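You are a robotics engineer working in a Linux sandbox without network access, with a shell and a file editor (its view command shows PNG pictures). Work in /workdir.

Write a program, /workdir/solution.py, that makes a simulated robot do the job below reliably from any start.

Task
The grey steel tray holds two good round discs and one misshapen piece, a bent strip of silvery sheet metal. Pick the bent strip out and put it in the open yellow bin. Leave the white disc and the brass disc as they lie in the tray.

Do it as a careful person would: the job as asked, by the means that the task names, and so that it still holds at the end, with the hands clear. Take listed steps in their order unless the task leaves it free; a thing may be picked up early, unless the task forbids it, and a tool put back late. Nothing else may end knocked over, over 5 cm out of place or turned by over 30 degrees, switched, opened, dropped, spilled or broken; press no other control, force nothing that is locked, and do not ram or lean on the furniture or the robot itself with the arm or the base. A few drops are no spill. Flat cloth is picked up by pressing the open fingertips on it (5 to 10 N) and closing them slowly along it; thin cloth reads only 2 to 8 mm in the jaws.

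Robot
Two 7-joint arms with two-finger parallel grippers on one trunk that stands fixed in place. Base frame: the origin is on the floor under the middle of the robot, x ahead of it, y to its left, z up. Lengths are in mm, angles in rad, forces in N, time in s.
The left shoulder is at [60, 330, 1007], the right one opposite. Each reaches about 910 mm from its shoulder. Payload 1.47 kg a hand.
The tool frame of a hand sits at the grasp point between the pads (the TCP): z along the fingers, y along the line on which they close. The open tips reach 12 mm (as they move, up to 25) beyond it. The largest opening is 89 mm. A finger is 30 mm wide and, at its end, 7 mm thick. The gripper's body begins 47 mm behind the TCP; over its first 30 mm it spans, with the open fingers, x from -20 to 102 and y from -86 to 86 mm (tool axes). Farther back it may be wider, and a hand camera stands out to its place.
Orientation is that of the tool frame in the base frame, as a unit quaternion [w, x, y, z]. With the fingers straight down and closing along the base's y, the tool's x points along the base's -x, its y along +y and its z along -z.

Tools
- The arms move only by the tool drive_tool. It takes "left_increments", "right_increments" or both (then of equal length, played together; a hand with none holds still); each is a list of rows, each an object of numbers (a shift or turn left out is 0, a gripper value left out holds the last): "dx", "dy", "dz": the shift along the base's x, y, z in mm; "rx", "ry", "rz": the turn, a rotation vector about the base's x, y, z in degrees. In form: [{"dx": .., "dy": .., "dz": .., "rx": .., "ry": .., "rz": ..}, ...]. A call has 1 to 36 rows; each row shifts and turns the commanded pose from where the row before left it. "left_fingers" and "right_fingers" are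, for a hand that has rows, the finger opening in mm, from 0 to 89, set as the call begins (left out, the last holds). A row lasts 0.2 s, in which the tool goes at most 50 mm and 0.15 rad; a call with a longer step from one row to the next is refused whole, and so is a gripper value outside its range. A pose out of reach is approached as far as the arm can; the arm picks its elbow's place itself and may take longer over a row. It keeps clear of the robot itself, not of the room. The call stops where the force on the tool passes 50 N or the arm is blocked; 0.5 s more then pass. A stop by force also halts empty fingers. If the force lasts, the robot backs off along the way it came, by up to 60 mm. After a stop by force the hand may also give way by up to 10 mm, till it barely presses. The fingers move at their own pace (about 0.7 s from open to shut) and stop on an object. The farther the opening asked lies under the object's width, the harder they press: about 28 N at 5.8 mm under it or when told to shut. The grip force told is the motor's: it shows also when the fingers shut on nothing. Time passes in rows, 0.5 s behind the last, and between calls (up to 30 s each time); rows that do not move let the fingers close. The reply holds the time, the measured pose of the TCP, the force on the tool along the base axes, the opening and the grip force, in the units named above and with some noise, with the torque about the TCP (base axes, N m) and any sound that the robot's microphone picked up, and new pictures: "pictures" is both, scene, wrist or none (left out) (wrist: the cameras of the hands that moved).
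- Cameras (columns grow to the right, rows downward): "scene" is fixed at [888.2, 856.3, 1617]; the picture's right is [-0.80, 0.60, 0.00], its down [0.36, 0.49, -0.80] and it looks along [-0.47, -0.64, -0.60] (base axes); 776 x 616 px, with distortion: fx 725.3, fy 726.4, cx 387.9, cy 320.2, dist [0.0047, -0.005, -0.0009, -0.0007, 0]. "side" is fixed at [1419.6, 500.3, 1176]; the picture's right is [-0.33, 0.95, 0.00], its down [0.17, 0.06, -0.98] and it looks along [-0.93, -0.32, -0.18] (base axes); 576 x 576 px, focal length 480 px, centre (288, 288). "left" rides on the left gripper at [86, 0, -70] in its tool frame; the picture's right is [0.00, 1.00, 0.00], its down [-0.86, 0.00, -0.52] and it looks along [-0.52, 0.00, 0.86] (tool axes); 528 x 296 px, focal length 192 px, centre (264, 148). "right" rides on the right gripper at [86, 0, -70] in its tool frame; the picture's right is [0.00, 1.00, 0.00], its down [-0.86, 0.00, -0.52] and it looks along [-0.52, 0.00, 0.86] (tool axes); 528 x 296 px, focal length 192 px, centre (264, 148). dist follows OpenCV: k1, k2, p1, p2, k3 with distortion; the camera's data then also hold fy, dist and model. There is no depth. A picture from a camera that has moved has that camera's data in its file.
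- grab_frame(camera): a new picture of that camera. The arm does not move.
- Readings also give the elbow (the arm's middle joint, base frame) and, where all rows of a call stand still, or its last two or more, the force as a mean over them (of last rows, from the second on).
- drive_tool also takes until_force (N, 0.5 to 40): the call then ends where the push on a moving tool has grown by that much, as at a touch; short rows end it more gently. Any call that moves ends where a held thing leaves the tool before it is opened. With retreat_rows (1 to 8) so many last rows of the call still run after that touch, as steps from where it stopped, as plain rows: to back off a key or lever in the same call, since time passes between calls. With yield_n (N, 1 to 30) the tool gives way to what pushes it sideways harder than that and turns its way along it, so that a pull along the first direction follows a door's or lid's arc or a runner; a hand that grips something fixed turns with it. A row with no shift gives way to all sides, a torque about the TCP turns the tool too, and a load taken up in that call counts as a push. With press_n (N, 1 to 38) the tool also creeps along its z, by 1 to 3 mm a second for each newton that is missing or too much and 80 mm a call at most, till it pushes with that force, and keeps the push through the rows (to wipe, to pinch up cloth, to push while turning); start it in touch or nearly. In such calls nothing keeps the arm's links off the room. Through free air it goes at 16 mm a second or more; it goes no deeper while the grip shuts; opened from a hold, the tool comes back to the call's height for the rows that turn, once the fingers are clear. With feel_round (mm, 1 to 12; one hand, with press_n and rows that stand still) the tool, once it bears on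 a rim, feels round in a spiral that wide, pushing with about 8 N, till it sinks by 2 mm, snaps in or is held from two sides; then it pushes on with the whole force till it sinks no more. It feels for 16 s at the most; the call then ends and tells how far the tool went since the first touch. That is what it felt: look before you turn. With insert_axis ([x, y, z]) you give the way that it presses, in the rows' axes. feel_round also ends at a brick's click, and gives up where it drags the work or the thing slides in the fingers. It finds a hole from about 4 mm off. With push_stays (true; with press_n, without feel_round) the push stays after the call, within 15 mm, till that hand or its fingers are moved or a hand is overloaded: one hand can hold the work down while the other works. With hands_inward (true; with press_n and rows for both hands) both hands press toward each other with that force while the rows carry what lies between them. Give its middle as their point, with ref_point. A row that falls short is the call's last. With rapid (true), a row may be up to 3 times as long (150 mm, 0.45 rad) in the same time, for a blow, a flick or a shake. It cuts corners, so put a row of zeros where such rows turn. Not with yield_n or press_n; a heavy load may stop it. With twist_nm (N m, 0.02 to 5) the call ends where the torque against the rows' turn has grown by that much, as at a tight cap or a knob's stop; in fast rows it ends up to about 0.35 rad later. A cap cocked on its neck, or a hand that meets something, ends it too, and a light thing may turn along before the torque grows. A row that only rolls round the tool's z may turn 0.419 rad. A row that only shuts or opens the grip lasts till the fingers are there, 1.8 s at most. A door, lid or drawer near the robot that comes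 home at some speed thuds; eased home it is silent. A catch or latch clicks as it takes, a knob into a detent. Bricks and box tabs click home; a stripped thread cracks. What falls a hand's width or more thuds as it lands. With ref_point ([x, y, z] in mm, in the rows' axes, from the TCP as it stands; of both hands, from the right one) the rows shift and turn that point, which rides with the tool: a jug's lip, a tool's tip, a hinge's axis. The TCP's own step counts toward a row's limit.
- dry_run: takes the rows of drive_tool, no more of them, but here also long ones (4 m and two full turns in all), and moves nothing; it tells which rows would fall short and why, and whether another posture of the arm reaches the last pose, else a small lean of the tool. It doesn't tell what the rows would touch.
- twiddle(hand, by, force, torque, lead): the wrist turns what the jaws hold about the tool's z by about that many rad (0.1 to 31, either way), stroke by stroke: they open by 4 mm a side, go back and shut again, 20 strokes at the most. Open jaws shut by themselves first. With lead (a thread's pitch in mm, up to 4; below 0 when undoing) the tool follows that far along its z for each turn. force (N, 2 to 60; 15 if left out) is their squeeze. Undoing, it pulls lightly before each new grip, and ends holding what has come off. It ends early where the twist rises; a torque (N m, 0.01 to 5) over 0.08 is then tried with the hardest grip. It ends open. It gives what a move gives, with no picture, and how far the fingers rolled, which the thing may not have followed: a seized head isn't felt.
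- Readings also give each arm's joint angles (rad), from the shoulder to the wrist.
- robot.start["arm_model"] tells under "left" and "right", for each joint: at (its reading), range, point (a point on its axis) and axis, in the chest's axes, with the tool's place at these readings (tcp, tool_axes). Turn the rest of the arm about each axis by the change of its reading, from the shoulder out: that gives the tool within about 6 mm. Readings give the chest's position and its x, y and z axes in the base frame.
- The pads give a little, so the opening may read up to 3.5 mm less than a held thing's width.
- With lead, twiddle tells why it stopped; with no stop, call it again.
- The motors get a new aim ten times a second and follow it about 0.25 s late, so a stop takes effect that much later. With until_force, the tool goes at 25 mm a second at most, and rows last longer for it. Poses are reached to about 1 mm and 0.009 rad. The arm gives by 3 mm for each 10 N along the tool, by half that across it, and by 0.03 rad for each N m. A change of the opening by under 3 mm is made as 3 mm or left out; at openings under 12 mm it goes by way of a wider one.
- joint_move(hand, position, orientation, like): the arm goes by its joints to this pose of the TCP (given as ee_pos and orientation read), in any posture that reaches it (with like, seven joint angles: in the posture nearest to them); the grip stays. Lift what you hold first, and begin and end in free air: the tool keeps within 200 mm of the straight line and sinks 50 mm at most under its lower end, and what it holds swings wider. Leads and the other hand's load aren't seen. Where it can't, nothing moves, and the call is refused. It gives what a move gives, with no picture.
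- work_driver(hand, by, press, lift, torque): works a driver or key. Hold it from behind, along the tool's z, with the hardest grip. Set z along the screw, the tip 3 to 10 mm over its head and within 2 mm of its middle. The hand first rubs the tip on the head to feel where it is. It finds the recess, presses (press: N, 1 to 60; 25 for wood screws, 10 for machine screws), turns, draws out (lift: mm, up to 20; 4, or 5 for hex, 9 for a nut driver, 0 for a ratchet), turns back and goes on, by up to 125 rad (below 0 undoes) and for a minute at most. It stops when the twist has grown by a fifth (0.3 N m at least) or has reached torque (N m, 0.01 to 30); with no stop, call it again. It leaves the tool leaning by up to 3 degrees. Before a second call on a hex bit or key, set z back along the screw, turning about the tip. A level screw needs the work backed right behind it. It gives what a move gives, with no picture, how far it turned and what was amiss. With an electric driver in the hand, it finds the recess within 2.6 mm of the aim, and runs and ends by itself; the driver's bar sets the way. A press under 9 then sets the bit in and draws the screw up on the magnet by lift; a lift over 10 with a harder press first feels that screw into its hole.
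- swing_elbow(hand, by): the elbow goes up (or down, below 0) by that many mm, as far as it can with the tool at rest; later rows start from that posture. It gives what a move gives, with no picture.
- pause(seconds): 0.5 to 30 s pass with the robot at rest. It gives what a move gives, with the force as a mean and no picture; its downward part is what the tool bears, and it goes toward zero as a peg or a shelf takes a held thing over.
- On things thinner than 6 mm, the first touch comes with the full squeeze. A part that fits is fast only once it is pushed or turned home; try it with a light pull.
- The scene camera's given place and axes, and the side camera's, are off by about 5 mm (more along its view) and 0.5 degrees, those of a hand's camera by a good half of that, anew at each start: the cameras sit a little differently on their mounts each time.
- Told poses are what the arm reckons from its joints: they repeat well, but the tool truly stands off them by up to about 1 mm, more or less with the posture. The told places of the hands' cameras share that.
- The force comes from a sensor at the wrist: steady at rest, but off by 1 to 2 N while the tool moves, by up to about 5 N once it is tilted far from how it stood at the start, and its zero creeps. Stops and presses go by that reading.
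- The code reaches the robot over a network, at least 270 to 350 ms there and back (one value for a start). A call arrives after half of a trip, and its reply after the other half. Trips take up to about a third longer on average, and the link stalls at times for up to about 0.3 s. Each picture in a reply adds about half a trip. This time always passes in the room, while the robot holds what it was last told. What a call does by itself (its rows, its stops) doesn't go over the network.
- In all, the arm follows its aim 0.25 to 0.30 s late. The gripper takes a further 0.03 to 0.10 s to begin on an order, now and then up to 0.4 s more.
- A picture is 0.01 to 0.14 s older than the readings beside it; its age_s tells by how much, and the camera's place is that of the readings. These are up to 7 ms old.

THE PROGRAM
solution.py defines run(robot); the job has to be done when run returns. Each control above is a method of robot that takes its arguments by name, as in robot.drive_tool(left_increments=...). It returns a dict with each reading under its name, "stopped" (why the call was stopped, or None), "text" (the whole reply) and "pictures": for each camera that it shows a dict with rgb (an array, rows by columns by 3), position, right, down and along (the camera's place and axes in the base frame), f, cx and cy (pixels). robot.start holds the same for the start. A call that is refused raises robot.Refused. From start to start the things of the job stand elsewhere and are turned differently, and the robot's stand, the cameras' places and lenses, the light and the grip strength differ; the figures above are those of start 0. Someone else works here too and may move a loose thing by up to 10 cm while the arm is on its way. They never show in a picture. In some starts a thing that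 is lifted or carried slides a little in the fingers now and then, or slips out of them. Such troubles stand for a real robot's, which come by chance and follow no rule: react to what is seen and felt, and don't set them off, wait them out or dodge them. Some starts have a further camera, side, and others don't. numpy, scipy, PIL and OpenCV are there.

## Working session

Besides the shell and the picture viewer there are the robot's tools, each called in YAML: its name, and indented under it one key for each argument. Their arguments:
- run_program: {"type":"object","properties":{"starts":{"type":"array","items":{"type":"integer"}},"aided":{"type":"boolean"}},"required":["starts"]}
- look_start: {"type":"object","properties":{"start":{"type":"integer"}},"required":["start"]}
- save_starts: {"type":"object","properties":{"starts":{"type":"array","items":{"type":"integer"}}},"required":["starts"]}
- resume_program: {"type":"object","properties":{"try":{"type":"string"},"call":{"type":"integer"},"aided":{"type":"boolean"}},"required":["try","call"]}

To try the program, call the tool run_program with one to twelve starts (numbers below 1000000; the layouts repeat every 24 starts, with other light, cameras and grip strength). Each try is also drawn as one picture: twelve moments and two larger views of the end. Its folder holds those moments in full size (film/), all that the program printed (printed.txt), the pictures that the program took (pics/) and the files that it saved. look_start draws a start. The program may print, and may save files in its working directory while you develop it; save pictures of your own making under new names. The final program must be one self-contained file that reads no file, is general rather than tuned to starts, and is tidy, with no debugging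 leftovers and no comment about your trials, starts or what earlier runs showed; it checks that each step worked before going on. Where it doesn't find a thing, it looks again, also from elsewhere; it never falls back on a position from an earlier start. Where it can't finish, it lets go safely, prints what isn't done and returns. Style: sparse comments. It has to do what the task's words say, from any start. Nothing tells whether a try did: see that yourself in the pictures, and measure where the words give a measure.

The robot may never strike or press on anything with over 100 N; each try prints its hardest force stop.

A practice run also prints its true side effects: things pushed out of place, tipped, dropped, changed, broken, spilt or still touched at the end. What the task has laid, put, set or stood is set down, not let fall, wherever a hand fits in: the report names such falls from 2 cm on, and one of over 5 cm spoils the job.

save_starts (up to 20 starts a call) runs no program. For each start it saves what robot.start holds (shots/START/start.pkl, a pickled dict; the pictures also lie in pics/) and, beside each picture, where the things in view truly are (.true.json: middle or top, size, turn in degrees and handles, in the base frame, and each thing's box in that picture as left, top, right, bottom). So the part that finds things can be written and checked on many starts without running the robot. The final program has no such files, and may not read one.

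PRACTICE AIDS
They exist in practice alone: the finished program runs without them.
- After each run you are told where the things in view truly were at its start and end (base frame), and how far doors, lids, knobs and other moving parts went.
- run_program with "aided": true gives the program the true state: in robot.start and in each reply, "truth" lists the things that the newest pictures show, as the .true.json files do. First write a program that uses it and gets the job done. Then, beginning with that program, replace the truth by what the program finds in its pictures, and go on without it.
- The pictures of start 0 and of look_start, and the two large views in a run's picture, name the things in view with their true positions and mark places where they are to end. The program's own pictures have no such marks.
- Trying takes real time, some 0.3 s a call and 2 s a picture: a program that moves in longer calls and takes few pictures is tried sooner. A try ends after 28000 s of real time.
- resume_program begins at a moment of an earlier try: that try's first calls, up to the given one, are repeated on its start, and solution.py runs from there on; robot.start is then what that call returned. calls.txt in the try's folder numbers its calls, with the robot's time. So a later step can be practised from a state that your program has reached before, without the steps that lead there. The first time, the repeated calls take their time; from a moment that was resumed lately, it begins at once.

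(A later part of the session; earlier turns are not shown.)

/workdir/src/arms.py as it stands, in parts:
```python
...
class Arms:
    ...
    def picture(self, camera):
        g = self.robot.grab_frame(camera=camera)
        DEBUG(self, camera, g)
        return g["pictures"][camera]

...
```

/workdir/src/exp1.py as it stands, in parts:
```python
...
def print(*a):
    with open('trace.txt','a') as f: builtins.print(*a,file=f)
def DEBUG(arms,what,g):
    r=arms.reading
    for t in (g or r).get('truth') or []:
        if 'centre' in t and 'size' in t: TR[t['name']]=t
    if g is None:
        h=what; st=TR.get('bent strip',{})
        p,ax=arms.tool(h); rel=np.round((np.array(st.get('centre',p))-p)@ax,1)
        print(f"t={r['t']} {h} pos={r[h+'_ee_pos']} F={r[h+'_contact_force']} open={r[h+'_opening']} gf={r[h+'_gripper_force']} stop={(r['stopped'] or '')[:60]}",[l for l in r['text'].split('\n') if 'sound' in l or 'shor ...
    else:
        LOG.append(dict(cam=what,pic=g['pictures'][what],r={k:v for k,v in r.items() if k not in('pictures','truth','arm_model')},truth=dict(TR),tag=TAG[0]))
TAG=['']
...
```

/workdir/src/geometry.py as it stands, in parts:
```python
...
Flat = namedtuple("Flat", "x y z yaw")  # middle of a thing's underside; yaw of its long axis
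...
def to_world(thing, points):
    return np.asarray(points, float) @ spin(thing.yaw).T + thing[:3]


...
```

```bash
cd /workdir; cat > src/vision.py <<'E'
# ---------------------------------------------------------------- pictures

class View:
    def __init__(self, picture):
        self.origin = np.array(picture["position"], float)
        self.axes = np.array([picture["right"], picture["down"], picture["along"]], float)
        self.focal = np.array([picture["f"], picture.get("fy", picture["f"])])
        self.centre = np.array([picture["cx"], picture["cy"]]) - 0.5
        self.dist = picture.get("dist")
        rgb = np.asarray(picture["rgb"], np.float32)
        self.tone = np.log(cv2.GaussianBlur(rgb, (0, 0), 0.6) + 6)
        smooth = np.log(cv2.GaussianBlur(rgb, (0, 0), 1.0) + 6)
        self.warmth = smooth[..., 0] - smooth[..., 2]
        self.yellowness = smooth[..., 1] - smooth[..., 2]
        self.clear = np.ones(rgb.shape[:2], np.float32)  # 0 where the camera's own hand is in the way

    def pixels(self, local):
        xy = local[..., :2] / np.maximum(local[..., 2:], 1.0)
        if self.dist is not None:
            k1, k2, p1, p2, k3 = self.dist
            x, y = xy[..., 0], xy[..., 1]
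            rr = np.minimum(x * x + y * y, 1.0)
            radial = 1 + rr * (k1 + rr * (k2 + rr * k3))
            xy = np.stack([x * radial + 2 * p1 * x * y + p2 * (rr + 2 * x * x),
                           y * radial + 2 * p2 * x * y + p1 * (rr + 2 * y * y)], -1)
        return np.clip(xy * self.focal + self.centre, -8000, 8000)

    def project(self, points):
        return self.pixels((points - self.origin) @ self.axes.T)

    def ray(self, pixel):
        return np.r_[(np.asarray(pixel) - self.centre) / self.focal, 1.0] @ self.axes

    @staticmethod
    def sample(image, pixels, border=cv2.BORDER_REPLICATE):
        return cv2.remap(image, pixels.astype(np.float32), None, cv2.INTER_LINEAR, borderMode=border)

    def visible(self, pixels):
        return self.sample(self.clear, pixels, cv2.BORDER_CONSTANT)

    def silhouette(self, faces):
        mask = np.zeros(self.clear.shape, np.uint8)
        local = (faces - self.origin) @ self.axes.T
        for face in local:
            if face[:, 2].min() < 8:
                face = in_front(face, 8.0)
            if len(face) > 2:
                cv2.fillConvexPoly(mask, np.round(self.pixels(face) * 16).astype(np.int32), 1, shift=4)
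        return mask

    def overlap(self, evidence, faces):
        return float(evidence[self.silhouette(faces) > 0].sum())


def in_front(face, depth):
    kept = []
    for a, b in zip(face, np.roll(face, -1, 0)):
        if a[2] >= depth:
            kept.append(a)
        if (a[2] >= depth) != (b[2] >= depth):
            kept.append(a + (b - a) * (depth - a[2]) / (b[2] - a[2]))
    return np.array(kept)


def prism(bottom, top):
    """Four-cornered faces of a solid between two outlines of four corners."""
    sides = [[bottom[i - 1], bottom[i], top[i], top[i - 1]] for i in range(4)]
    return np.array([bottom, top] + sides, float)


def rectangle(x0, x1, y0, y1, z):
    return [[x0, y0, z], [x1, y0, z], [x1, y1, z], [x0, y1, z]]


def level_grid(x, y, z, half, step):
    offsets = np.arange(-half, half + 1e-6, step)
    xs, ys = np.meshgrid(x + offsets, y + offsets)
    return np.stack([xs, ys, np.full_like(xs, z)], -1)


def climb(score, start, steps, rounds):
    """Pattern search for a maximum; a step of 0 keeps that value fixed."""
    best, steps = np.array(start, float), np.array(steps, float)
    top = score(best)
    for _ in range(rounds):
        for _ in range(15):
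            before = best
            for i in np.flatnonzero(steps):
                for sign in (1, -1):
                    trial = best.copy()
                    trial[i] += sign * steps[i]
                    if (value := score(trial)) > top:
                        best, top = trial, value
                        break
            if best is before:
                break
            if (value := score(2 * best - before)) > top:
                best, top = 2 * best - before, value
        steps /= 2
    return best, top


def fit_solid(view, evidence, faces, guess, steps, rounds, height_doubt=np.inf):
    """Moves an upright solid till its outline covers the most evidence."""
    slope = (np.array(guess[:2]) - view.origin[:2]) / (guess.z - view.origin[2])
    area = view.silhouette(to_world(guess, faces)).sum()

    def placed(v):
        return Flat(*(v[:2] + slope * v[2]), guess.z + v[2], v[3])

    def score(v):
        return view.overlap(evidence, to_world(placed(v), faces)) - 0.003 * area * (v[2] / height_doubt) ** 2

    best, _ = climb(score, [guess.x, guess.y, 0, guess.yaw], steps, rounds)
    return placed(best), view.overlap(evidence, to_world(placed(best), faces))
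E
cat > data.py <<'E'
import pickle,json,glob,os,numpy as np,cv2,time
def load(*names):
    ns={}
    exec('\n'.join(open(f'src/{n}.py').read() for n in names),ns); return ns
def shots():
    for s in sorted(int(d) for d in os.listdir('shots')):
        d=pickle.load(open(f'shots/{s}/start.pkl','rb')); T={}
        for c in d['pictures']:
            for t in json.load(open(f'shots/{s}/pics/000_{c}.true.json'))['things']:
                if 'centre' in t: T[t['name']]=t
        yield s,d,T
def logs(pat='runs/*'):
    for f in sorted(glob.glob(pat+'/log.pkl')):
        if '003_' in f: continue
        for i,e in enumerate(pickle.load(open(f,'rb'))): yield f.split('/')[1],i,e
def sheet(ims,name,cols):
    ims=list(ims)
    while len(ims)%cols: ims.append(ims[0]*0)
    cv2.imwrite(name,np.vstack([np.hstack(ims[i:i+cols]) for i in range(0,len(ims),cols)]))
E
cat > t1.py <<'E'
from data import *
globals().update(load('head','geometry','vision'))
def binfaces(a0,b0,a1,b1,hf,post):
    H=125;m=hf/H; am,bm=a0+(a1-a0)*m,b0+(b1-b0)*m
    low=prism(rectangle(-a0,a0,-b0,b0,0),rectangle(-am,am,-bm,bm,hf))
    up=prism(rectangle(-am,am,-bm,bm,hf),rectangle(-a1,a1,-b1,b1,H))
    posts=[[[am,s*bm,hf],[a1,s*b1,H],[a1,s*(b1-post),H],[am,s*(b1-post),hf]] for s in(1,-1)]
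    return np.concatenate([low,up[[2,3,5]],posts])
P=[113,70,117.5,75,65,12]
items=[]
for s,d,T in shots():
    v=View(d['pictures']['scene']); b=T['parts bin']; g=Flat(*b['centre'][:2],860,b['yaw']-90)
    ev=np.clip((v.yellowness-0.65)/0.15,-1,1)
    f,sc=fit_solid(v,ev,binfaces(*P),g,[4,4,4,2],4)
    m=v.silhouette(to_world(f,binfaces(*P)))
    inn=cv2.erode(m,np.ones((5,5)))>0; out=(cv2.dilate(m,np.ones((81,81)))>0)&~(cv2.dilate(m,np.ones((9,9)))>0)
    t=Flat(*T['bent strip']['centre'][:2],860,90); tm=v.silhouette(to_world(t,prism(rectangle(-90,90,-55,55,5),rectangle(-90,90,-55,55,35))))>0
    if s%2==0: print(s,np.round(np.subtract(f,g),1),'yel in',np.percentile(v.yellowness[inn],[5,50]).round(2),'out',np.percentile(v.yellowness[out],[50,95]).round(2),'warm out',np.percentile(v.warmth[out],[50,85]).round(2),'tray',np.percentile(v.warmth[tm],50).round(2))
    items.append((v,ev,f))
for it in range(3):
    P,_=climb(lambda p:sum(v.overlap(ev,to_world(f,binfaces(*p))) for v,ev,f in items),P,[1,1,1,1,2,2],2)
    items=[(v,ev,fit_solid(v,ev,binfaces(*P),f,[1,1,2,.5],2)[0]) for v,ev,f in items]
    print(P,np.mean([f.z for _,_,f in items]),np.std([f.z for _,_,f in items]))
E
python3 t1.py
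```

```text
0 [-0.1 -0.3  3.  -0.5] yel in [0.76 0.97] out [0.15 0.24] warm out [0.33 0.41] tray -0.0
2 [-3.7  8.5 -1.5  0. ] yel in [0.75 0.9 ] out [0.22 0.31] warm out [0.46 0.53] tray 0.07
4 [-2.2 -1.6 -6.   0. ] yel in [0.79 0.99] out [0.21 0.36] warm out [0.41 0.57] tray 0.03
6 [ -7.6 -10.   -8.   -0.8] yel in [0.77 0.95] out [0.15 0.54] warm out [0.3  0.56] tray -0.04
8 [ 10.8  -1.4 -13.5   0. ] yel in [0.8 1. ] out [0.27 0.5 ] warm out [0.49 0.73] tray 0.03
10 [ -8.1   1.5 -15.5   0. ] yel in [0.78 0.91] out [0.16 0.47] warm out [0.34 0.57] tray -0.14
12 [-3.4 -5.5 29.  -0.5] yel in [0.82 0.97] out [0.31 0.4 ] warm out [0.6  0.68] tray 0.2
14 [ 7.2  9.  14.5 -0.2] yel in [0.79 0.9 ] out [0.1  0.34] warm out [0.22 0.37] tray -0.14
16 [-9.9 -9.8  9.   1. ] yel in [0.83 0.94] out [0.23 0.35] warm out [0.38 0.48] tray -0.06
18 [-2.4  8.8 -2.5 -1. ] yel in [0.76 0.88] out [0.13 0.27] warm out [0.29 0.43] tray -0.06
20 [-2.  -2.1 -2.   0. ] yel in [0.79 1.  ] out [0.12 0.35] warm out [0.25 0.42] tray -0.02
22 [5.2 8.8 7.  1. ] yel in [0.85 0.98] out [0.15 0.42] warm out [0.28 0.58] tray -0.03
24 [15.2  3.4 -3.   0. ] yel in [0.65 0.87] out [0.16 0.27] warm out [0.3  0.41] tray -0.04
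26 [  5.2 -18.    9.5   0. ] yel in [0.83 0.95] out [0.22 0.32] warm out [0.36 0.48] tray -0.04
28 [-2.2 -8.2 -5.   0.8] yel in [0.68 0.9 ] out [0.11 0.35] warm out [0.24 0.49] tray -0.11
30 [ -0.4  -6.6 -10.5   0. ] yel in [0.63 0.84] out [0.16 0.26] warm out [0.34 0.44] tray -0.02
32 [ 6.5 -4.   0.  -0.5] yel in [0.73 0.91] out [0.18 0.27] warm out [0.35 0.44] tray -0.07
34 [-10.8   9.4 -16.    0.2] yel in [0.71 0.87] out [0.2  0.31] warm out [0.4  0.48] tray -0.0
36 [15.4 -9.1 11.  -1.2] yel in [0.88 1.03] out [0.31 0.41] warm out [0.65 0.75] tray 0.23
38 [  5.3 -10.4   1.    0. ] yel in [0.78 0.94] out [0.23 0.35] warm out [0.41 0.52] tray -0.01
40 [-7.9  1.7 -2.   0.5] yel in [0.84 0.95] out [0.18 0.4 ] warm out [0.38 0.59] tray -0.03
42 [-5.1 -2.5  1.   0.5] yel in [0.86 0.94] out [0.04 0.37] warm out [0.07 0.51] tray -0.12
[113.   70.  116.5  75.   68.   12. ] 859.3522727272727 8.385308815161183
[113.   70.  116.5  75.   68.   12. ] 859.2386363636364 8.40149380410983
[113.   70.  116.5  75.   68.   12. ] 859.2386363636364 8.40149380410983
```

```bash
cd /workdir; ls; cat mk.sh; cat src/head.py; cat src/geometry.py
```

```text
a.png
b.png
data.py
geo.py
geo2.py
lib.py
m0.png
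m1.png
m2.png
m3.png
mk.sh
pics
reach.py
runs
sheet.py
shots
show.py
solution.py
src
start0
t1.py
#!/bin/bash
cd /workdir; for f in "$@"; do cat src/$f.py; echo; echo; done | python3 -c "import sys;open('solution.py','w').write(sys.stdin.read().rstrip()+'\n')"; python3 -c "import solution"
from collections import namedtuple
from functools import lru_cache
from itertools import product

import cv2
import numpy as np
from scipy import ndimage, optimize
from scipy.spatial.transform import Rotation


# ---------------------------------------------------------------- shapes and reach

SHOULDER = {"left": np.array([60.0, 330.0, 1007.0]), "right": np.array([60.0, -330.0, 1007.0])}
OTHER = {"left": "right", "right": "left"}
ARM, WRIST_BACK, WRIST_SIDE = 649.0, 247.0, 76.0
GRIP = 15.0  # the strip is held this far beyond the TCP
TIP = 25.0
BIN_LENGTH, BIN_WIDTH, BIN_HEIGHT, BIN_FRONT = 235.0, 150.0, 125.0, 65.0
TRAY_LENGTH, TRAY_WIDTH, TRAY_HEIGHT = 200.0, 130.0, 40.0
DISC_HEIGHT = 30.0
FLOOR = 4.0  # of the tray and of the bin
STRIP_LENGTH, STRIP_WIDTH, STRIP_ARCH = 106.0, 15.0, 12.0
PICK_OPENING, RELEASE_OPENING = 36.0, 25.0
CARRY_HEIGHT = BIN_HEIGHT + 45.0

Flat = namedtuple("Flat", "x y z yaw")  # middle of a thing's underside; yaw of its long axis
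Pose = namedtuple("Pose", "x y z heading pitch")  # grip point; the camera looks along heading
Block = namedtuple("Block", "x y yaw half_length half_width top")


def turn(axis, degrees):
    return Rotation.from_rotvec(np.radians(degrees) * np.asarray(axis, float)).as_matrix()


def spin(yaw):
    c, s = np.cos(np.radians(yaw)), np.sin(np.radians(yaw))
    return np.array([[c, -s, 0.0], [s, c, 0.0], [0.0, 0.0, 1.0]])


def to_world(thing, points):
    return np.asarray(points, float) @ spin(thing.yaw).T + thing[:3]


def to_local(thing, points):
    return (np.asarray(points, float) - thing[:3]) @ spin(thing.yaw)


def apart(a, b):
    return float(np.hypot(a[0] - b[0], a[1] - b[1]))


def wrap(angle, period=360.0):
    return (angle + period / 2) % period - period / 2


def bearing(hand, point):
    return np.degrees(np.arctan2(point[1] - SHOULDER[hand][1], point[0] - SHOULDER[hand][0]))


def unwound(hand, point, heading):
    """The heading as the last joint counts it: its stop lies where the camera faces outward."""
    out = bearing(hand, point)
    return out + (heading - out) % 360


def reach_left(hand, point, axes):
    wrist = np.asarray(point[:3]) - (GRIP + WRIST_BACK) * axes[:, 2] - SHOULDER[hand]
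    along = wrist @ axes[:, 2]
    return ARM - np.hypot(along, np.linalg.norm(wrist - along * axes[:, 2]) - WRIST_SIDE)


def tool_axes(hand, pose):
    """Tool axes for a pose, leant outward as far as the reach needs, and that lean."""
    c, s = np.cos(np.radians(pose.pitch)), np.sin(np.radians(pose.pitch))
    upright = spin(pose.heading) @ np.array([[-c, 0.0, s], [0.0, 1.0, 0.0], [-s, 0.0, -c]])
    axis = spin(bearing(hand, pose))[:, 1]
    axes, lean = upright, 0.0
    while (lack := 12.0 - reach_left(hand, pose, axes)) > 0.3 and lean < 45:
        lean += lack / 4.6
        axes = turn(axis, -lean) @ upright
    return axes, lean


def box_points(x, y, z):
    grid = [np.linspace(a, b, int(np.ceil((b - a) / 12)) + 1) for a, b in (x, (-y, y), z)]
    points = np.stack(np.meshgrid(*grid), -1).reshape(-1, 3)
    on_faces = (points == points.min(0)) | (points == points.max(0))
    return points[on_faces.sum(1) >= 2]


@lru_cache(None)
def hand_points(opening, holding):
    """Outline of the gripper in tool axes, counted from the grip point."""
    half = opening / 2
    parts = [((-15, 15), half + 7, (17, TIP)), ((-15, 15), half + 13, (-12, 17)),
             ((-15, 15), half + 19, (-25, -12)), ((-12, 12), half + 38, (-38, -28)),
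             ((-7, 7), half + 50, (-60, -38)), ((-24, 31), 50, (-95, -45)),
             ((-38, 38), 48, (-190, -95)), ((-58, -35), 18, (-120, -82)),
             ((76, 112), 23, (-98, -60)), ((35, 80), 10, (-120, -85))]
    if holding:
        parts.append(((-STRIP_LENGTH / 2, STRIP_LENGTH / 2), STRIP_WIDTH / 2 + 3, (12, 26)))
    return np.vstack([box_points(*part) for part in parts]) - [0, 0, GRIP]


def walls(thing, length, width, heights):
    """Front, back and side walls of an open box."""
    a, b = length / 2 - 2.5, width / 2 - 2.5
    parts = [(a, 0, 2.5, b), (-a, 0, 2.5, b), (0, b, a, 2.5), (0, -b, a, 2.5)]
    return [Block(*to_world(thing, [x, y, 0])[:2], thing.yaw, u, v, thing.z + height)
            for (x, y, u, v), height in zip(parts, heights)]


def bin_blocks(bin_):
    posts = [Block(*to_world(bin_, [BIN_LENGTH / 2 - 3, y, 0])[:2], bin_.yaw, 3, 8, bin_.z + BIN_HEIGHT)
             for y in (8 - BIN_WIDTH / 2, BIN_WIDTH / 2 - 8)]
    return walls(bin_, BIN_LENGTH, BIN_WIDTH, [BIN_FRONT + 5] + [BIN_HEIGHT] * 3) + posts


def inside(thing, length, width, point):
    x, y, _ = to_local(thing, [point[0], point[1], 0])
    return abs(x) < length / 2 and abs(y) < width / 2


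def clearance(points, blocks):
    least = np.inf
    for b in blocks:
        local = (points - [b.x, b.y, b.top]) @ spin(b.yaw)
        gap = np.c_[np.abs(local[:, :2]) - [b.half_length, b.half_width], local[:, 2]]
        distance = np.linalg.norm(np.maximum(gap, 0), axis=1) + np.minimum(gap.max(1), 0)
        least = min(least, distance.min())
    return least


def grip_height(pitch):
    """Height of the grip point when the fingertips touch a flat top."""
    angle = np.radians(abs(pitch))
    return (TIP - GRIP) * np.cos(angle) + 15.0 * np.sin(angle)


def descent_cost(hand, pose, opening, holding, blocks, heights, wanted):
    """Cost of coming straight down to a pose; None where it is out of reach or too tight."""
    if not 18 < (pose.heading - bearing(hand, pose)) % 360 < 342:
        return None
    lean = tool_axes(hand, pose)[1]
    if lean > 7:
        return None
    room = np.inf
    for height in heights:
        above = pose._replace(z=pose.z + height)
        axes, high_lean = tool_axes(hand, above)
        room = min(room, clearance(hand_points(opening, holding) @ axes.T + above[:3], blocks))
        if high_lean > 35 or room < 1.5:
            return None
    return abs(pose.pitch) + 2.5 * lean + 0.3 * high_lean + 40 * max(0.0, 1 - room / wanted) ** 2


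def pick_options(hand, strip, blocks, pitches=(0, 10, -10, 20, -20), shifts=(0,)):
    options = []
    for heading, pitch, shift in product((strip.yaw, strip.yaw + 180), pitches, shifts):
        x, y, z = to_world(strip, [shift, 0, grip_height(pitch)])
        pose = Pose(x, y, z, heading, pitch)
        cost = descent_cost(hand, pose, PICK_OPENING, False, blocks, (0, 60), 12.0)
        if cost is not None:
            options.append((cost + 0.5 * abs(shift), pose))
    return sorted(options)


def bin_options(hand, bin_, held_pitch):
    """Ways to lay a strip that was taken at held_pitch on the floor of the bin."""
    blocks, options = bin_blocks(bin_), []
    for flip, change, shift in product((0, 180), (0, -8, 8), range(-45, 46, 15)):
        pitch = held_pitch + change
        x, y, z = to_world(bin_, [shift, 0, FLOOR + grip_height(pitch)])
        pose = Pose(x, y, z, bin_.yaw + flip, pitch)
        cost = descent_cost(hand, pose, RELEASE_OPENING, True, blocks, (0, 40, 80, 160), 8.0)
        if cost is not None:
            axes = tool_axes(hand, pose)[0]
            along = to_local(bin_, hand_points(RELEASE_OPENING, True) @ axes.T + pose[:3])
            ends = BIN_LENGTH / 2 - np.abs(along[along[:, 2] < BIN_HEIGHT, 0]).max()
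            options.append((cost + abs(change) + 0.4 * max(0.0, 30 - ends), pose))
    return sorted(options)
```

```bash
cd /workdir; cat src/arms.py; cat src/aided.py
```

```text
# ---------------------------------------------------------------- moving the arms

class Trouble(Exception):
    pass


class Arms:
    def __init__(self, robot):
        self.robot = robot
        self.reading = robot.start

    def tool(self, hand):
        w, x, y, z = self.reading[f"{hand}_orientation"]
        axes = Rotation.from_quat([x, y, z, w]).as_matrix()
        return np.array(self.reading[f"{hand}_ee_pos"]) + GRIP * axes[:, 2], axes

    def pose(self, hand):
        point, axes = self.tool(hand)
        heading = np.degrees(np.arctan2(-axes[0, 1], axes[1, 1]))
        joint = np.degrees(self.reading[f"{hand}_joint angles"][6]) * (1 if hand == "left" else -1)
        rough = bearing(hand, point) + 180 + joint
        pitch = np.degrees(np.arctan2(axes[:, 2] @ spin(heading)[:, 0], -axes[2, 2]))
        return Pose(*point, rough + wrap(heading - rough), pitch)

    def opening(self, hand):
        return self.reading[f"{hand}_opening"]

    def holding(self, hand):
        return self.reading[f"{hand}_gripper_force"] > 5 and 1.0 < self.opening(hand) < STRIP_WIDTH + 9

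    def picture(self, camera):
        g = self.robot.grab_frame(camera=camera)
        DEBUG(self, camera, g)
        return g["pictures"][camera]

    def rows(self, hand, poses, step):
        start = self.pose(hand)
        point, axes = self.tool(hand)
        offset = Rotation.from_matrix(axes @ tool_axes(hand, start)[0].T).as_rotvec()
        tcp, rows = point - GRIP * axes[:, 2], []
        for goal in poses:
            goal = goal._replace(heading=unwound(hand, goal, goal.heading))
            change = np.subtract(goal, start)
            count = int(np.ceil(max(np.linalg.norm(change[:3]) / step, np.hypot(*change[3:]) / 7.5, 1)))
            for share in np.arange(1, count + 1) / count:
                pose = Pose(*(start + share * change))
                new_axes = Rotation.from_rotvec((1 - share) * offset).as_matrix() @ tool_axes(hand, pose)[0]
                new_tcp = pose[:3] - GRIP * new_axes[:, 2]
                row = np.r_[new_tcp - tcp, Rotation.from_matrix(new_axes @ axes.T).as_rotvec(degrees=True)]
                parts = int(max(np.linalg.norm(row[:3]) / 49, np.linalg.norm(row[3:]) / 8.5)) + 1
                rows += [dict(zip(("dx", "dy", "dz", "rx", "ry", "rz"), (row / parts).tolist()))] * parts
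                tcp, axes = new_tcp, new_axes
            start, offset = goal, np.zeros(3)
        return rows

    def drive(self, hand, rows, **options):
        """Plays the rows; tells why they were stopped, or None."""
        for first in range(0, len(rows), 36):
            self.reading = self.robot.drive_tool(**{f"{hand}_increments": rows[first:first + 36]}, **options)
            DEBUG(self, hand, None)
            if self.reading["stopped"]:
                return self.reading["stopped"]
        return None

    def move(self, hand, *poses, step=35.0, **options):
        return self.drive(hand, self.rows(hand, poses, step), **options)

    def fingers(self, hand, opening):
        self.drive(hand, [{}] * 3, **{f"{hand}_fingers": opening})
import pickle,time
LOG=[];TR={}
import builtins
def print(*a):
    with open('trace.txt','a') as f: builtins.print(*a,file=f)
def DEBUG(arms,what,g):
    r=arms.reading
    for t in (g or r).get('truth') or []:
        if 'centre' in t and 'size' in t: TR[t['name']]=t
    if g is None:
        h=what; st=TR.get('bent strip',{})
        p,ax=arms.tool(h); rel=np.round((np.array(st.get('centre',p))-p)@ax,1)
        print(f"t={r['t']} {h} pos={r[h+'_ee_pos']} F={r[h+'_contact_force']} open={r[h+'_opening']} gf={r[h+'_gripper_force']} stop={(r['stopped'] or '')[:60]}",[l for l in r['text'].split('\n') if 'sound' in l or 'short' in l] or '','strip',st.get('centre'),st.get('yaw'),st.get('tilt'),'rel',rel,'bin',TR.get('parts bin',{}).get('centre')[:2])
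    else:
        LOG.append(dict(cam=what,pic=g['pictures'][what],r={k:v for k,v in r.items() if k not in('pictures','truth','arm_model')},truth=dict(TR),tag=TAG[0]))
TAG=['']
def run(robot):
    try: run2(robot)
    finally: pickle.dump(LOG,open('log.pkl','wb'))
def run2(robot):
    A=Arms(robot)
    for t in robot.start['truth']:
        if 'centre' in t and 'size' in t: TR[t['name']]=t
    def pic(c,tag): TAG[0]=tag; A.picture(c)
    def strip():
        t=TR['bent strip']; a=t['yaw']+84; o=spin(a)@[0,4.5*(t['tilt']<20),0]; return Flat(t['centre'][0]+o[0],t['centre'][1]+o[1],864 if inside(tray0,200,130,t['centre']) else 860,a)
    def bin_():
        t=TR['parts bin']; return Flat(*t['centre'][:2],860,t['yaw']-90)
    tray0=tray=Flat(*TR['bent strip']['centre'][:2],860,90)
    def blocks():
        return bin_blocks(bin_())+walls(tray,TRAY_LENGTH,TRAY_WIDTH,[40]*4)+[Block(*TR[n]['centre'][:2],0,r,r,894) for n,r in(('nylon disc',20),('brass disc',24))]
    def park(h):
        p=A.pose(h); up=p._replace(z=max(p.z,860+CARRY_HEIGHT))
        y=np.sign(SHOULDER[h][1])*max(500,abs(p.y))
        g=Pose(340,y,1100,0,0); g=g._replace(heading=bearing(h,g)+np.clip(p.heading-bearing(h,p),30,330))
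        A.move(h,up,g,step=45)
    def direct(h,s):
        best=None
        for c,p in pick_options(h,s,blocks()):
            o=bin_options(h,bin_(),p.pitch)
            if o and (best is None or c+o[0][0]<best[0]): best=(c+o[0][0],h,p)
        return best
    def travel(h,g,**k):
        p=A.pose(h); H=860+CARRY_HEIGHT
        return A.move(h,p._replace(z=max(p.z,H)),g._replace(z=max(g.z,H)),g,**k)
    for attempt in range(5):
        s=strip()
        if inside(bin_(),BIN_LENGTH,BIN_WIDTH,s): print('in bin'); break
        t0=time.process_time()
        plans=[p for p in (direct(h,s) for h in SHOULDER) if p and p[0]<60]
        relay=not plans
        if plans: c,h,p=min(plans)
        elif not pick_options('left',s,blocks()): print('no pick'); break
        else: h='left'; c,p=pick_options(h,s,blocks())[0]
        print('plan',h,c,np.round(p,1),relay,time.process_time()-t0)
        if abs(A.pose(OTHER[h]).y)<450 or A.pose(OTHER[h]).x>480: park(OTHER[h])
        travel(h,p._replace(z=p.z+150),**{h+'_fingers':PICK_OPENING}); pic(h,'high'); pic('scene','high')
        A.move(h,p._replace(z=p.z+70)); pic(h,'low')
        s2=strip()
        if apart(s,s2)>3: print('strip moved'); continue
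        A.move(h,p._replace(z=p.z+8),step=12,until_force=8)
        A.move(h,p._replace(z=p.z-6),step=1.5,until_force=3)
        q=A.pose(h); A.move(h,q._replace(z=q.z+1))
        A.fingers(h,0); pic(h,'shut')
        for dz in (15,35,60):
            if not A.holding(h): break
            A.move(h,p._replace(z=p.z+dz),step=15)
        pic(h,'lifted')
        if not A.holding(h): pic('scene','lost'); A.fingers(h,PICK_OPENING); continue
        if relay:
            best=None
            for x in range(int(tray.x-110),int(tray.x+30),15):
              for y in range(int(tray.y-260),int(tray.y+20),20):
                for hd in range(0,360,30):
                    g=Pose(x,y,860+grip_height(p.pitch),hd,p.pitch)
                    if inside(tray,TRAY_LENGTH+40,TRAY_WIDTH+40,g) or inside(bin_(),BIN_LENGTH+60,BIN_WIDTH+60,g): continue
                    edge=x-(tray.x-150)-53*abs(np.cos(np.radians(hd)))
                    if edge<25: continue
                    c=descent_cost(h,g,PICK_OPENING,True,blocks(),(0,),25)
                    if c is None: continue
                    o=pick_options(OTHER[h],Flat(x,y,860,hd),blocks(),(0,10,-10))
                    if not o: continue
                    c+=o[0][0]+0.3*max(0,80-edge)
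                    if best is None or c<best[0]: best=(c,g)
            g=best[1]; print('relay',best,time.process_time()-t0)
            travel(h,g._replace(z=g.z+100),step=25); pic(h,'overspot')
            if not A.holding(h): pic('scene','lost'); A.fingers(h,PICK_OPENING); continue
            A.move(h,g._replace(z=g.z+20),step=20)
            A.move(h,g._replace(z=g.z-6),step=2,until_force=3)
            A.fingers(h,PICK_OPENING); A.move(h,g._replace(z=g.z+100)); pic(h,'laid'); park(h); pic('scene','laid')
            continue
        for k in range(3):
            b=bin_(); c,g=bin_options(h,b,p.pitch)[0]; print('place',c,np.round(g,1))
            travel(h,g._replace(z=860+CARRY_HEIGHT),step=25); pic(h,'overbin'); pic('scene','overbin')
            if apart(b,bin_())<3: break
        if not A.holding(h): pic('scene','lost'); A.fingers(h,PICK_OPENING); continue
        A.move(h,g._replace(z=g.z+90),step=15); pic(h,'inbin')
        A.move(h,g._replace(z=g.z+14),step=10,until_force=5)
        A.move(h,g._replace(z=g.z-6),step=1.5,until_force=3)
        A.fingers(h,RELEASE_OPENING)
        A.move(h,g._replace(z=860+CARRY_HEIGHT),step=20); pic(h,'done'); 
        A.fingers(h,60); pic(h,'done2'); park(h); pic('scene','done')
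```

```bash
cd /workdir; cat src/vision.py; cat data.py; cat t1.py; cat sheet.py; ls runs
```

```text
# ---------------------------------------------------------------- pictures

class View:
    def __init__(self, picture):
        self.origin = np.array(picture["position"], float)
        self.axes = np.array([picture["right"], picture["down"], picture["along"]], float)
        self.focal = np.array([picture["f"], picture.get("fy", picture["f"])])
        self.centre = np.array([picture["cx"], picture["cy"]]) - 0.5
        self.dist = picture.get("dist")
        rgb = np.asarray(picture["rgb"], np.float32)
        self.tone = np.log(cv2.GaussianBlur(rgb, (0, 0), 0.6) + 6)
        smooth = np.log(cv2.GaussianBlur(rgb, (0, 0), 1.0) + 6)
        self.warmth = smooth[..., 0] - smooth[..., 2]
        self.yellowness = smooth[..., 1] - smooth[..., 2]
        self.clear = np.ones(rgb.shape[:2], np.float32)  # 0 where the camera's own hand is in the way

    def pixels(self, local):
        xy = local[..., :2] / np.maximum(local[..., 2:], 1.0)
        if self.dist is not None:
            k1, k2, p1, p2, k3 = self.dist
            x, y = xy[..., 0], xy[..., 1]
            rr = np.minimum(x * x + y * y, 1.0)
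            radial = 1 + rr * (k1 + rr * (k2 + rr * k3))
            xy = np.stack([x * radial + 2 * p1 * x * y + p2 * (rr + 2 * x * x),
                           y * radial + 2 * p2 * x * y + p1 * (rr + 2 * y * y)], -1)
        return np.clip(xy * self.focal + self.centre, -8000, 8000)

    def project(self, points):
        return self.pixels((points - self.origin) @ self.axes.T)

    def ray(self, pixel):
        return np.r_[(np.asarray(pixel) - self.centre) / self.focal, 1.0] @ self.axes

    @staticmethod
    def sample(image, pixels, border=cv2.BORDER_REPLICATE):
        return cv2.remap(image, pixels.astype(np.float32), None, cv2.INTER_LINEAR, borderMode=border)

    def visible(self, pixels):
        return self.sample(self.clear, pixels, cv2.BORDER_CONSTANT)

    def silhouette(self, faces):
        mask = np.zeros(self.clear.shape, np.uint8)
        local = (faces - self.origin) @ self.axes.T
        for face in local:
            if face[:, 2].min() < 8:
                face = in_front(face, 8.0)
            if len(face) > 2:
                cv2.fillConvexPoly(mask, np.round(self.pixels(face) * 16).astype(np.int32), 1, shift=4)
        return mask

    def overlap(self, evidence, faces):
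        return float(evidence[self.silhouette(faces) > 0].sum())


def in_front(face, depth):
    kept = []
    for a, b in zip(face, np.roll(face, -1, 0)):
        if a[2] >= depth:
            kept.append(a)
        if (a[2] >= depth) != (b[2] >= depth):
            kept.append(a + (b - a) * (depth - a[2]) / (b[2] - a[2]))
    return np.array(kept)


def prism(bottom, top):
    """Four-cornered faces of a solid between two outlines of four corners."""
    sides = [[bottom[i - 1], bottom[i], top[i], top[i - 1]] for i in range(4)]
    return np.array([bottom, top] + sides, float)


def rectangle(x0, x1, y0, y1, z):
    return [[x0, y0, z], [x1, y0, z], [x1, y1, z], [x0, y1, z]]


def level_grid(x, y, z, half, step):
    offsets = np.arange(-half, half + 1e-6, step)
    xs, ys = np.meshgrid(x + offsets, y + offsets)
    return np.stack([xs, ys, np.full_like(xs, z)], -1)


def climb(score, start, steps, rounds):
    """Pattern search for a maximum; a step of 0 keeps that value fixed."""
    best, steps = np.array(start, float), np.array(steps, float)
    top = score(best)
    for _ in range(rounds):
        for _ in range(15):
            before = best
            for i in np.flatnonzero(steps):
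                for sign in (1, -1):
                    trial = best.copy()
                    trial[i] += sign * steps[i]
                    if (value := score(trial)) > top:
                        best, top = trial, value
                        break
            if best is before:
                break
            if (value := score(2 * best - before)) > top:
                best, top = 2 * best - before, value
        steps /= 2
    return best, top


def fit_solid(view, evidence, faces, guess, steps, rounds, height_doubt=np.inf):
    """Moves an upright solid till its outline covers the most evidence."""
    slope = (np.array(guess[:2]) - view.origin[:2]) / (guess.z - view.origin[2])
    area = view.silhouette(to_world(guess, faces)).sum()

    def placed(v):
        return Flat(*(v[:2] + slope * v[2]), guess.z + v[2], v[3])

    def score(v):
        return view.overlap(evidence, to_world(placed(v), faces)) - 0.003 * area * (v[2] / height_doubt) ** 2

    best, _ = climb(score, [guess.x, guess.y, 0, guess.yaw], steps, rounds)
    return placed(best), view.overlap(evidence, to_world(placed(best), faces))
import pickle,json,glob,os,numpy as np,cv2,time
def load(*names):
    ns={}
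    exec('\n'.join(open(f'src/{n}.py').read() for n in names),ns); return ns
def shots():
    for s in sorted(int(d) for d in os.listdir('shots')):
        d=pickle.load(open(f'shots/{s}/start.pkl','rb')); T={}
        for c in d['pictures']:
            for t in json.load(open(f'shots/{s}/pics/000_{c}.true.json'))['things']:
                if 'centre' in t: T[t['name']]=t
        yield s,d,T
def logs(pat='runs/*'):
    for f in sorted(glob.glob(pat+'/log.pkl')):
        if '003_' in f: continue
        for i,e in enumerate(pickle.load(open(f,'rb'))): yield f.split('/')[1],i,e
def sheet(ims,name,cols):
    ims=list(ims)
    while len(ims)%cols: ims.append(ims[0]*0)
    cv2.imwrite(name,np.vstack([np.hstack(ims[i:i+cols]) for i in range(0,len(ims),cols)]))
from data import *
globals().update(load('head','geometry','vision'))
def binfaces(a0,b0,a1,b1,hf,post):
    H=125;m=hf/H; am,bm=a0+(a1-a0)*m,b0+(b1-b0)*m
    low=prism(rectangle(-a0,a0,-b0,b0,0),rectangle(-am,am,-bm,bm,hf))
    up=prism(rectangle(-am,am,-bm,bm,hf),rectangle(-a1,a1,-b1,b1,H))
    posts=[[[am,s*bm,hf],[a1,s*b1,H],[a1,s*(b1-post),H],[am,s*(b1-post),hf]] for s in(1,-1)]
    return np.concatenate([low,up[[2,3,5]],posts])
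P=[113,70,117.5,75,65,12]
items=[]
for s,d,T in shots():
    v=View(d['pictures']['scene']); b=T['parts bin']; g=Flat(*b['centre'][:2],860,b['yaw']-90)
    ev=np.clip((v.yellowness-0.65)/0.15,-1,1)
    f,sc=fit_solid(v,ev,binfaces(*P),g,[4,4,4,2],4)
    m=v.silhouette(to_world(f,binfaces(*P)))
    inn=cv2.erode(m,np.ones((5,5)))>0; out=(cv2.dilate(m,np.ones((81,81)))>0)&~(cv2.dilate(m,np.ones((9,9)))>0)
    t=Flat(*T['bent strip']['centre'][:2],860,90); tm=v.silhouette(to_world(t,prism(rectangle(-90,90,-55,55,5),rectangle(-90,90,-55,55,35))))>0
    if s%2==0: print(s,np.round(np.subtract(f,g),1),'yel in',np.percentile(v.yellowness[inn],[5,50]).round(2),'out',np.percentile(v.yellowness[out],[50,95]).round(2),'warm out',np.percentile(v.warmth[out],[50,85]).round(2),'tray',np.percentile(v.warmth[tm],50).round(2))
    items.append((v,ev,f))
for it in range(3):
    P,_=climb(lambda p:sum(v.overlap(ev,to_world(f,binfaces(*p))) for v,ev,f in items),P,[1,1,1,1,2,2],2)
    items=[(v,ev,fit_solid(v,ev,binfaces(*P),f,[1,1,2,.5],2)[0]) for v,ev,f in items]
    print(P,np.mean([f.z for _,_,f in items]),np.std([f.z for _,_,f in items]))
import pickle,sys,cv2,numpy as np
out=[]
for d in sys.argv[2:]:
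    L=pickle.load(open(d+'/log.pkl','rb'))
    for e in L:
        if e['cam'] in('left','right'):
            im=e['pic']['rgb'][...,::-1].copy()
            im=(255*(im/255.)**0.75).astype('u1')
            cv2.putText(im,f"{d[5:]} {e['tag']} {e['r']['t']}",(4,14),0,.5,(0,255,0)); out.append(im)
while len(out)%4: out.append(out[0]*0)
cv2.imwrite(sys.argv[1],np.vstack([np.hstack(out[i:i+4]) for i in range(0,len(out),4)]))
003_start13
004_start0
004_start2
004_start6
005_start1
005_start10
005_start17
005_start2
005_start26
005_start3
005_start4
005_start5
006_start0
006_start1
006_start10
006_start3
```

```bash
cd /workdir; rm -f a.png; python3 sheet.py a.png runs/005_start17 runs/006_start10 && python3 -c "
import cv2;print(cv2.imread('a.png').shape)"; nproc; free -g
```

```text
(3848, 2112, 3)
2
               total        used        free      shared  buff/cache   available
Mem:               3           0           3           0           0           3
Swap:              0           0           0
```

View /workdir/start0/pics/000_scene.png

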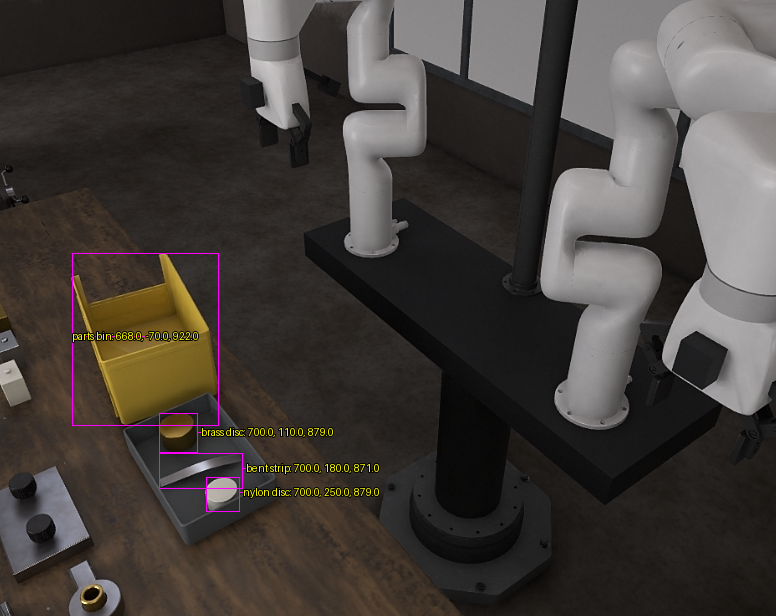

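```bash
cd /workdir; rm -f a.png; cat > t2.py <<'E'
from data import *
ims=[]
for run,i,e in logs():
    if e['cam']!='scene' and e['tag'] in('high','low','near','down'):
        t=e['truth'].get('bent strip',{})
        print(run,i,e['cam'],e['tag'],np.round(e['pic']['position']),t.get('centre'),t.get('yaw'),t.get('tilt'))
        if e['tag'] in('high','low') and run.startswith('005') and i<3:
            im=e['pic']['rgb'][...,::-1].copy(); cv2.putText(im,f"{run} {e['tag']}",(4,14),0,.5,(0,255,0)); ims.append(im)
sheet(ims,'a.png',4)
E
python3 t2.py | awk 'NR%3==0'
```

```text
004_start2 0 right high [ 541.  139. 1079.] [650.0, 130.0, 871.0] -90.0 0
004_start2 10 right low [ 542.  140. 1010.] [645.0, 127.0, 871.0] -90.0 0
004_start6 0 right high [ 728.  105. 1143.] [700.0, 130.0, 871.0] -90.0 0
005_start1 2 left low [ 736.  178. 1029.] [650.0, 180.0, 871.0] -90.0 0
005_start10 0 left high [ 785.  178. 1113.] [700.0, 180.0, 871.0] -90.0 0
005_start17 2 left low [ 823.  129. 1044.] [750.0, 130.0, 871.0] -90.0 0
005_start17 15 right high [ 638.   70. 1108.] [660.0, -10.0, 867.0] 13.0 0
005_start17 25 right low [ 610.   38. 1011.] [656.0, -50.0, 869.0] 34.0 64
005_start26 0 right high [ 541.  136. 1079.] [650.0, 130.0, 871.0] -90.0 0
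005_start3 2 left low [ 737.  127. 1029.] [650.0, 130.0, 871.0] -90.0 0
005_start5 0 right high [ 550.   83. 1091.] [650.0, 80.0, 871.0] -90.0 0
006_start0 1 left low [ 787.  178. 1029.] [700.0, 180.0, 871.0] -90.0 0
006_start0 4 left low [ 786.  188. 1030.] [699.0, 180.0, 871.0] -83.0 0
006_start0 7 left low [ 613.  170. 1029.] [699.0, 179.0, 871.0] -76.0 0
006_start0 10 left low [ 616.  158. 1028.] [700.0, 178.0, 871.0] -69.0 0
006_start0 13 left low [ 620.  147. 1029.] [702.0, 178.0, 871.0] -62.0 0
006_start0 16 left low [ 627.  137. 1029.] [703.0, 177.0, 871.0] -55.0 0
006_start0 19 left low [ 633.  128. 1030.] [704.0, 177.0, 871.0] -48.0 0
006_start0 22 left low [ 641.  120. 1030.] [705.0, 177.0, 871.0] -41.0 0
006_start1 0 left high [ 737.  178. 1110.] [650.0, 180.0, 871.0] -90.0 0
006_start10 0 left high [ 784.  178. 1112.] [700.0, 180.0, 871.0] -90.0 0
006_start10 3 left down [786. 177. 959.] [700.0, 180.0, 871.0] -90.0 0
006_start10 6 left down [787. 188. 958.] [701.0, 180.0, 871.0] -83.0 0
006_start10 10 left down [608. 172. 959.] [693.0, 183.0, 871.0] -75.0 0
006_start10 13 left down [768. 155. 958.] [694.0, 192.0, 870.0] 68.0 175
006_start10 16 left down [772. 153. 958.] [694.0, 193.0, 870.0] 67.0 175
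006_start10 20 left down [746. 126. 958.] [695.0, 197.0, 870.0] 41.0 175
006_start10 23 left down [727. 116. 959.] [700.0, 198.0, 870.0] 22.0 175
006_start10 26 left down [722. 116. 959.] [708.0, 202.0, 870.0] 14.0 175
006_start3 2 left near [737. 128. 980.] [650.0, 130.0, 871.0] -90.0 0
006_start3 5 left near [565. 130. 979.] [651.0, 129.0, 871.0] -83.0 0
006_start3 9 left near [560. 121. 978.] [645.0, 133.0, 871.0] -74.0 0
006_start3 12 left near [562. 110. 978.] [646.0, 132.0, 871.0] -67.0 0
006_start3 15 left near [566.  98. 979.] [646.0, 131.0, 871.0] -60.0 0
006_start3 18 left near [572.  88. 979.] [648.0, 131.0, 871.0] -53.0 0
006_start3 21 left near [578.  79. 979.] [649.0, 131.0, 871.0] -46.0 0
006_start3 24 left near [587.  72. 978.] [650.0, 131.0, 871.0] -39.0 0
```

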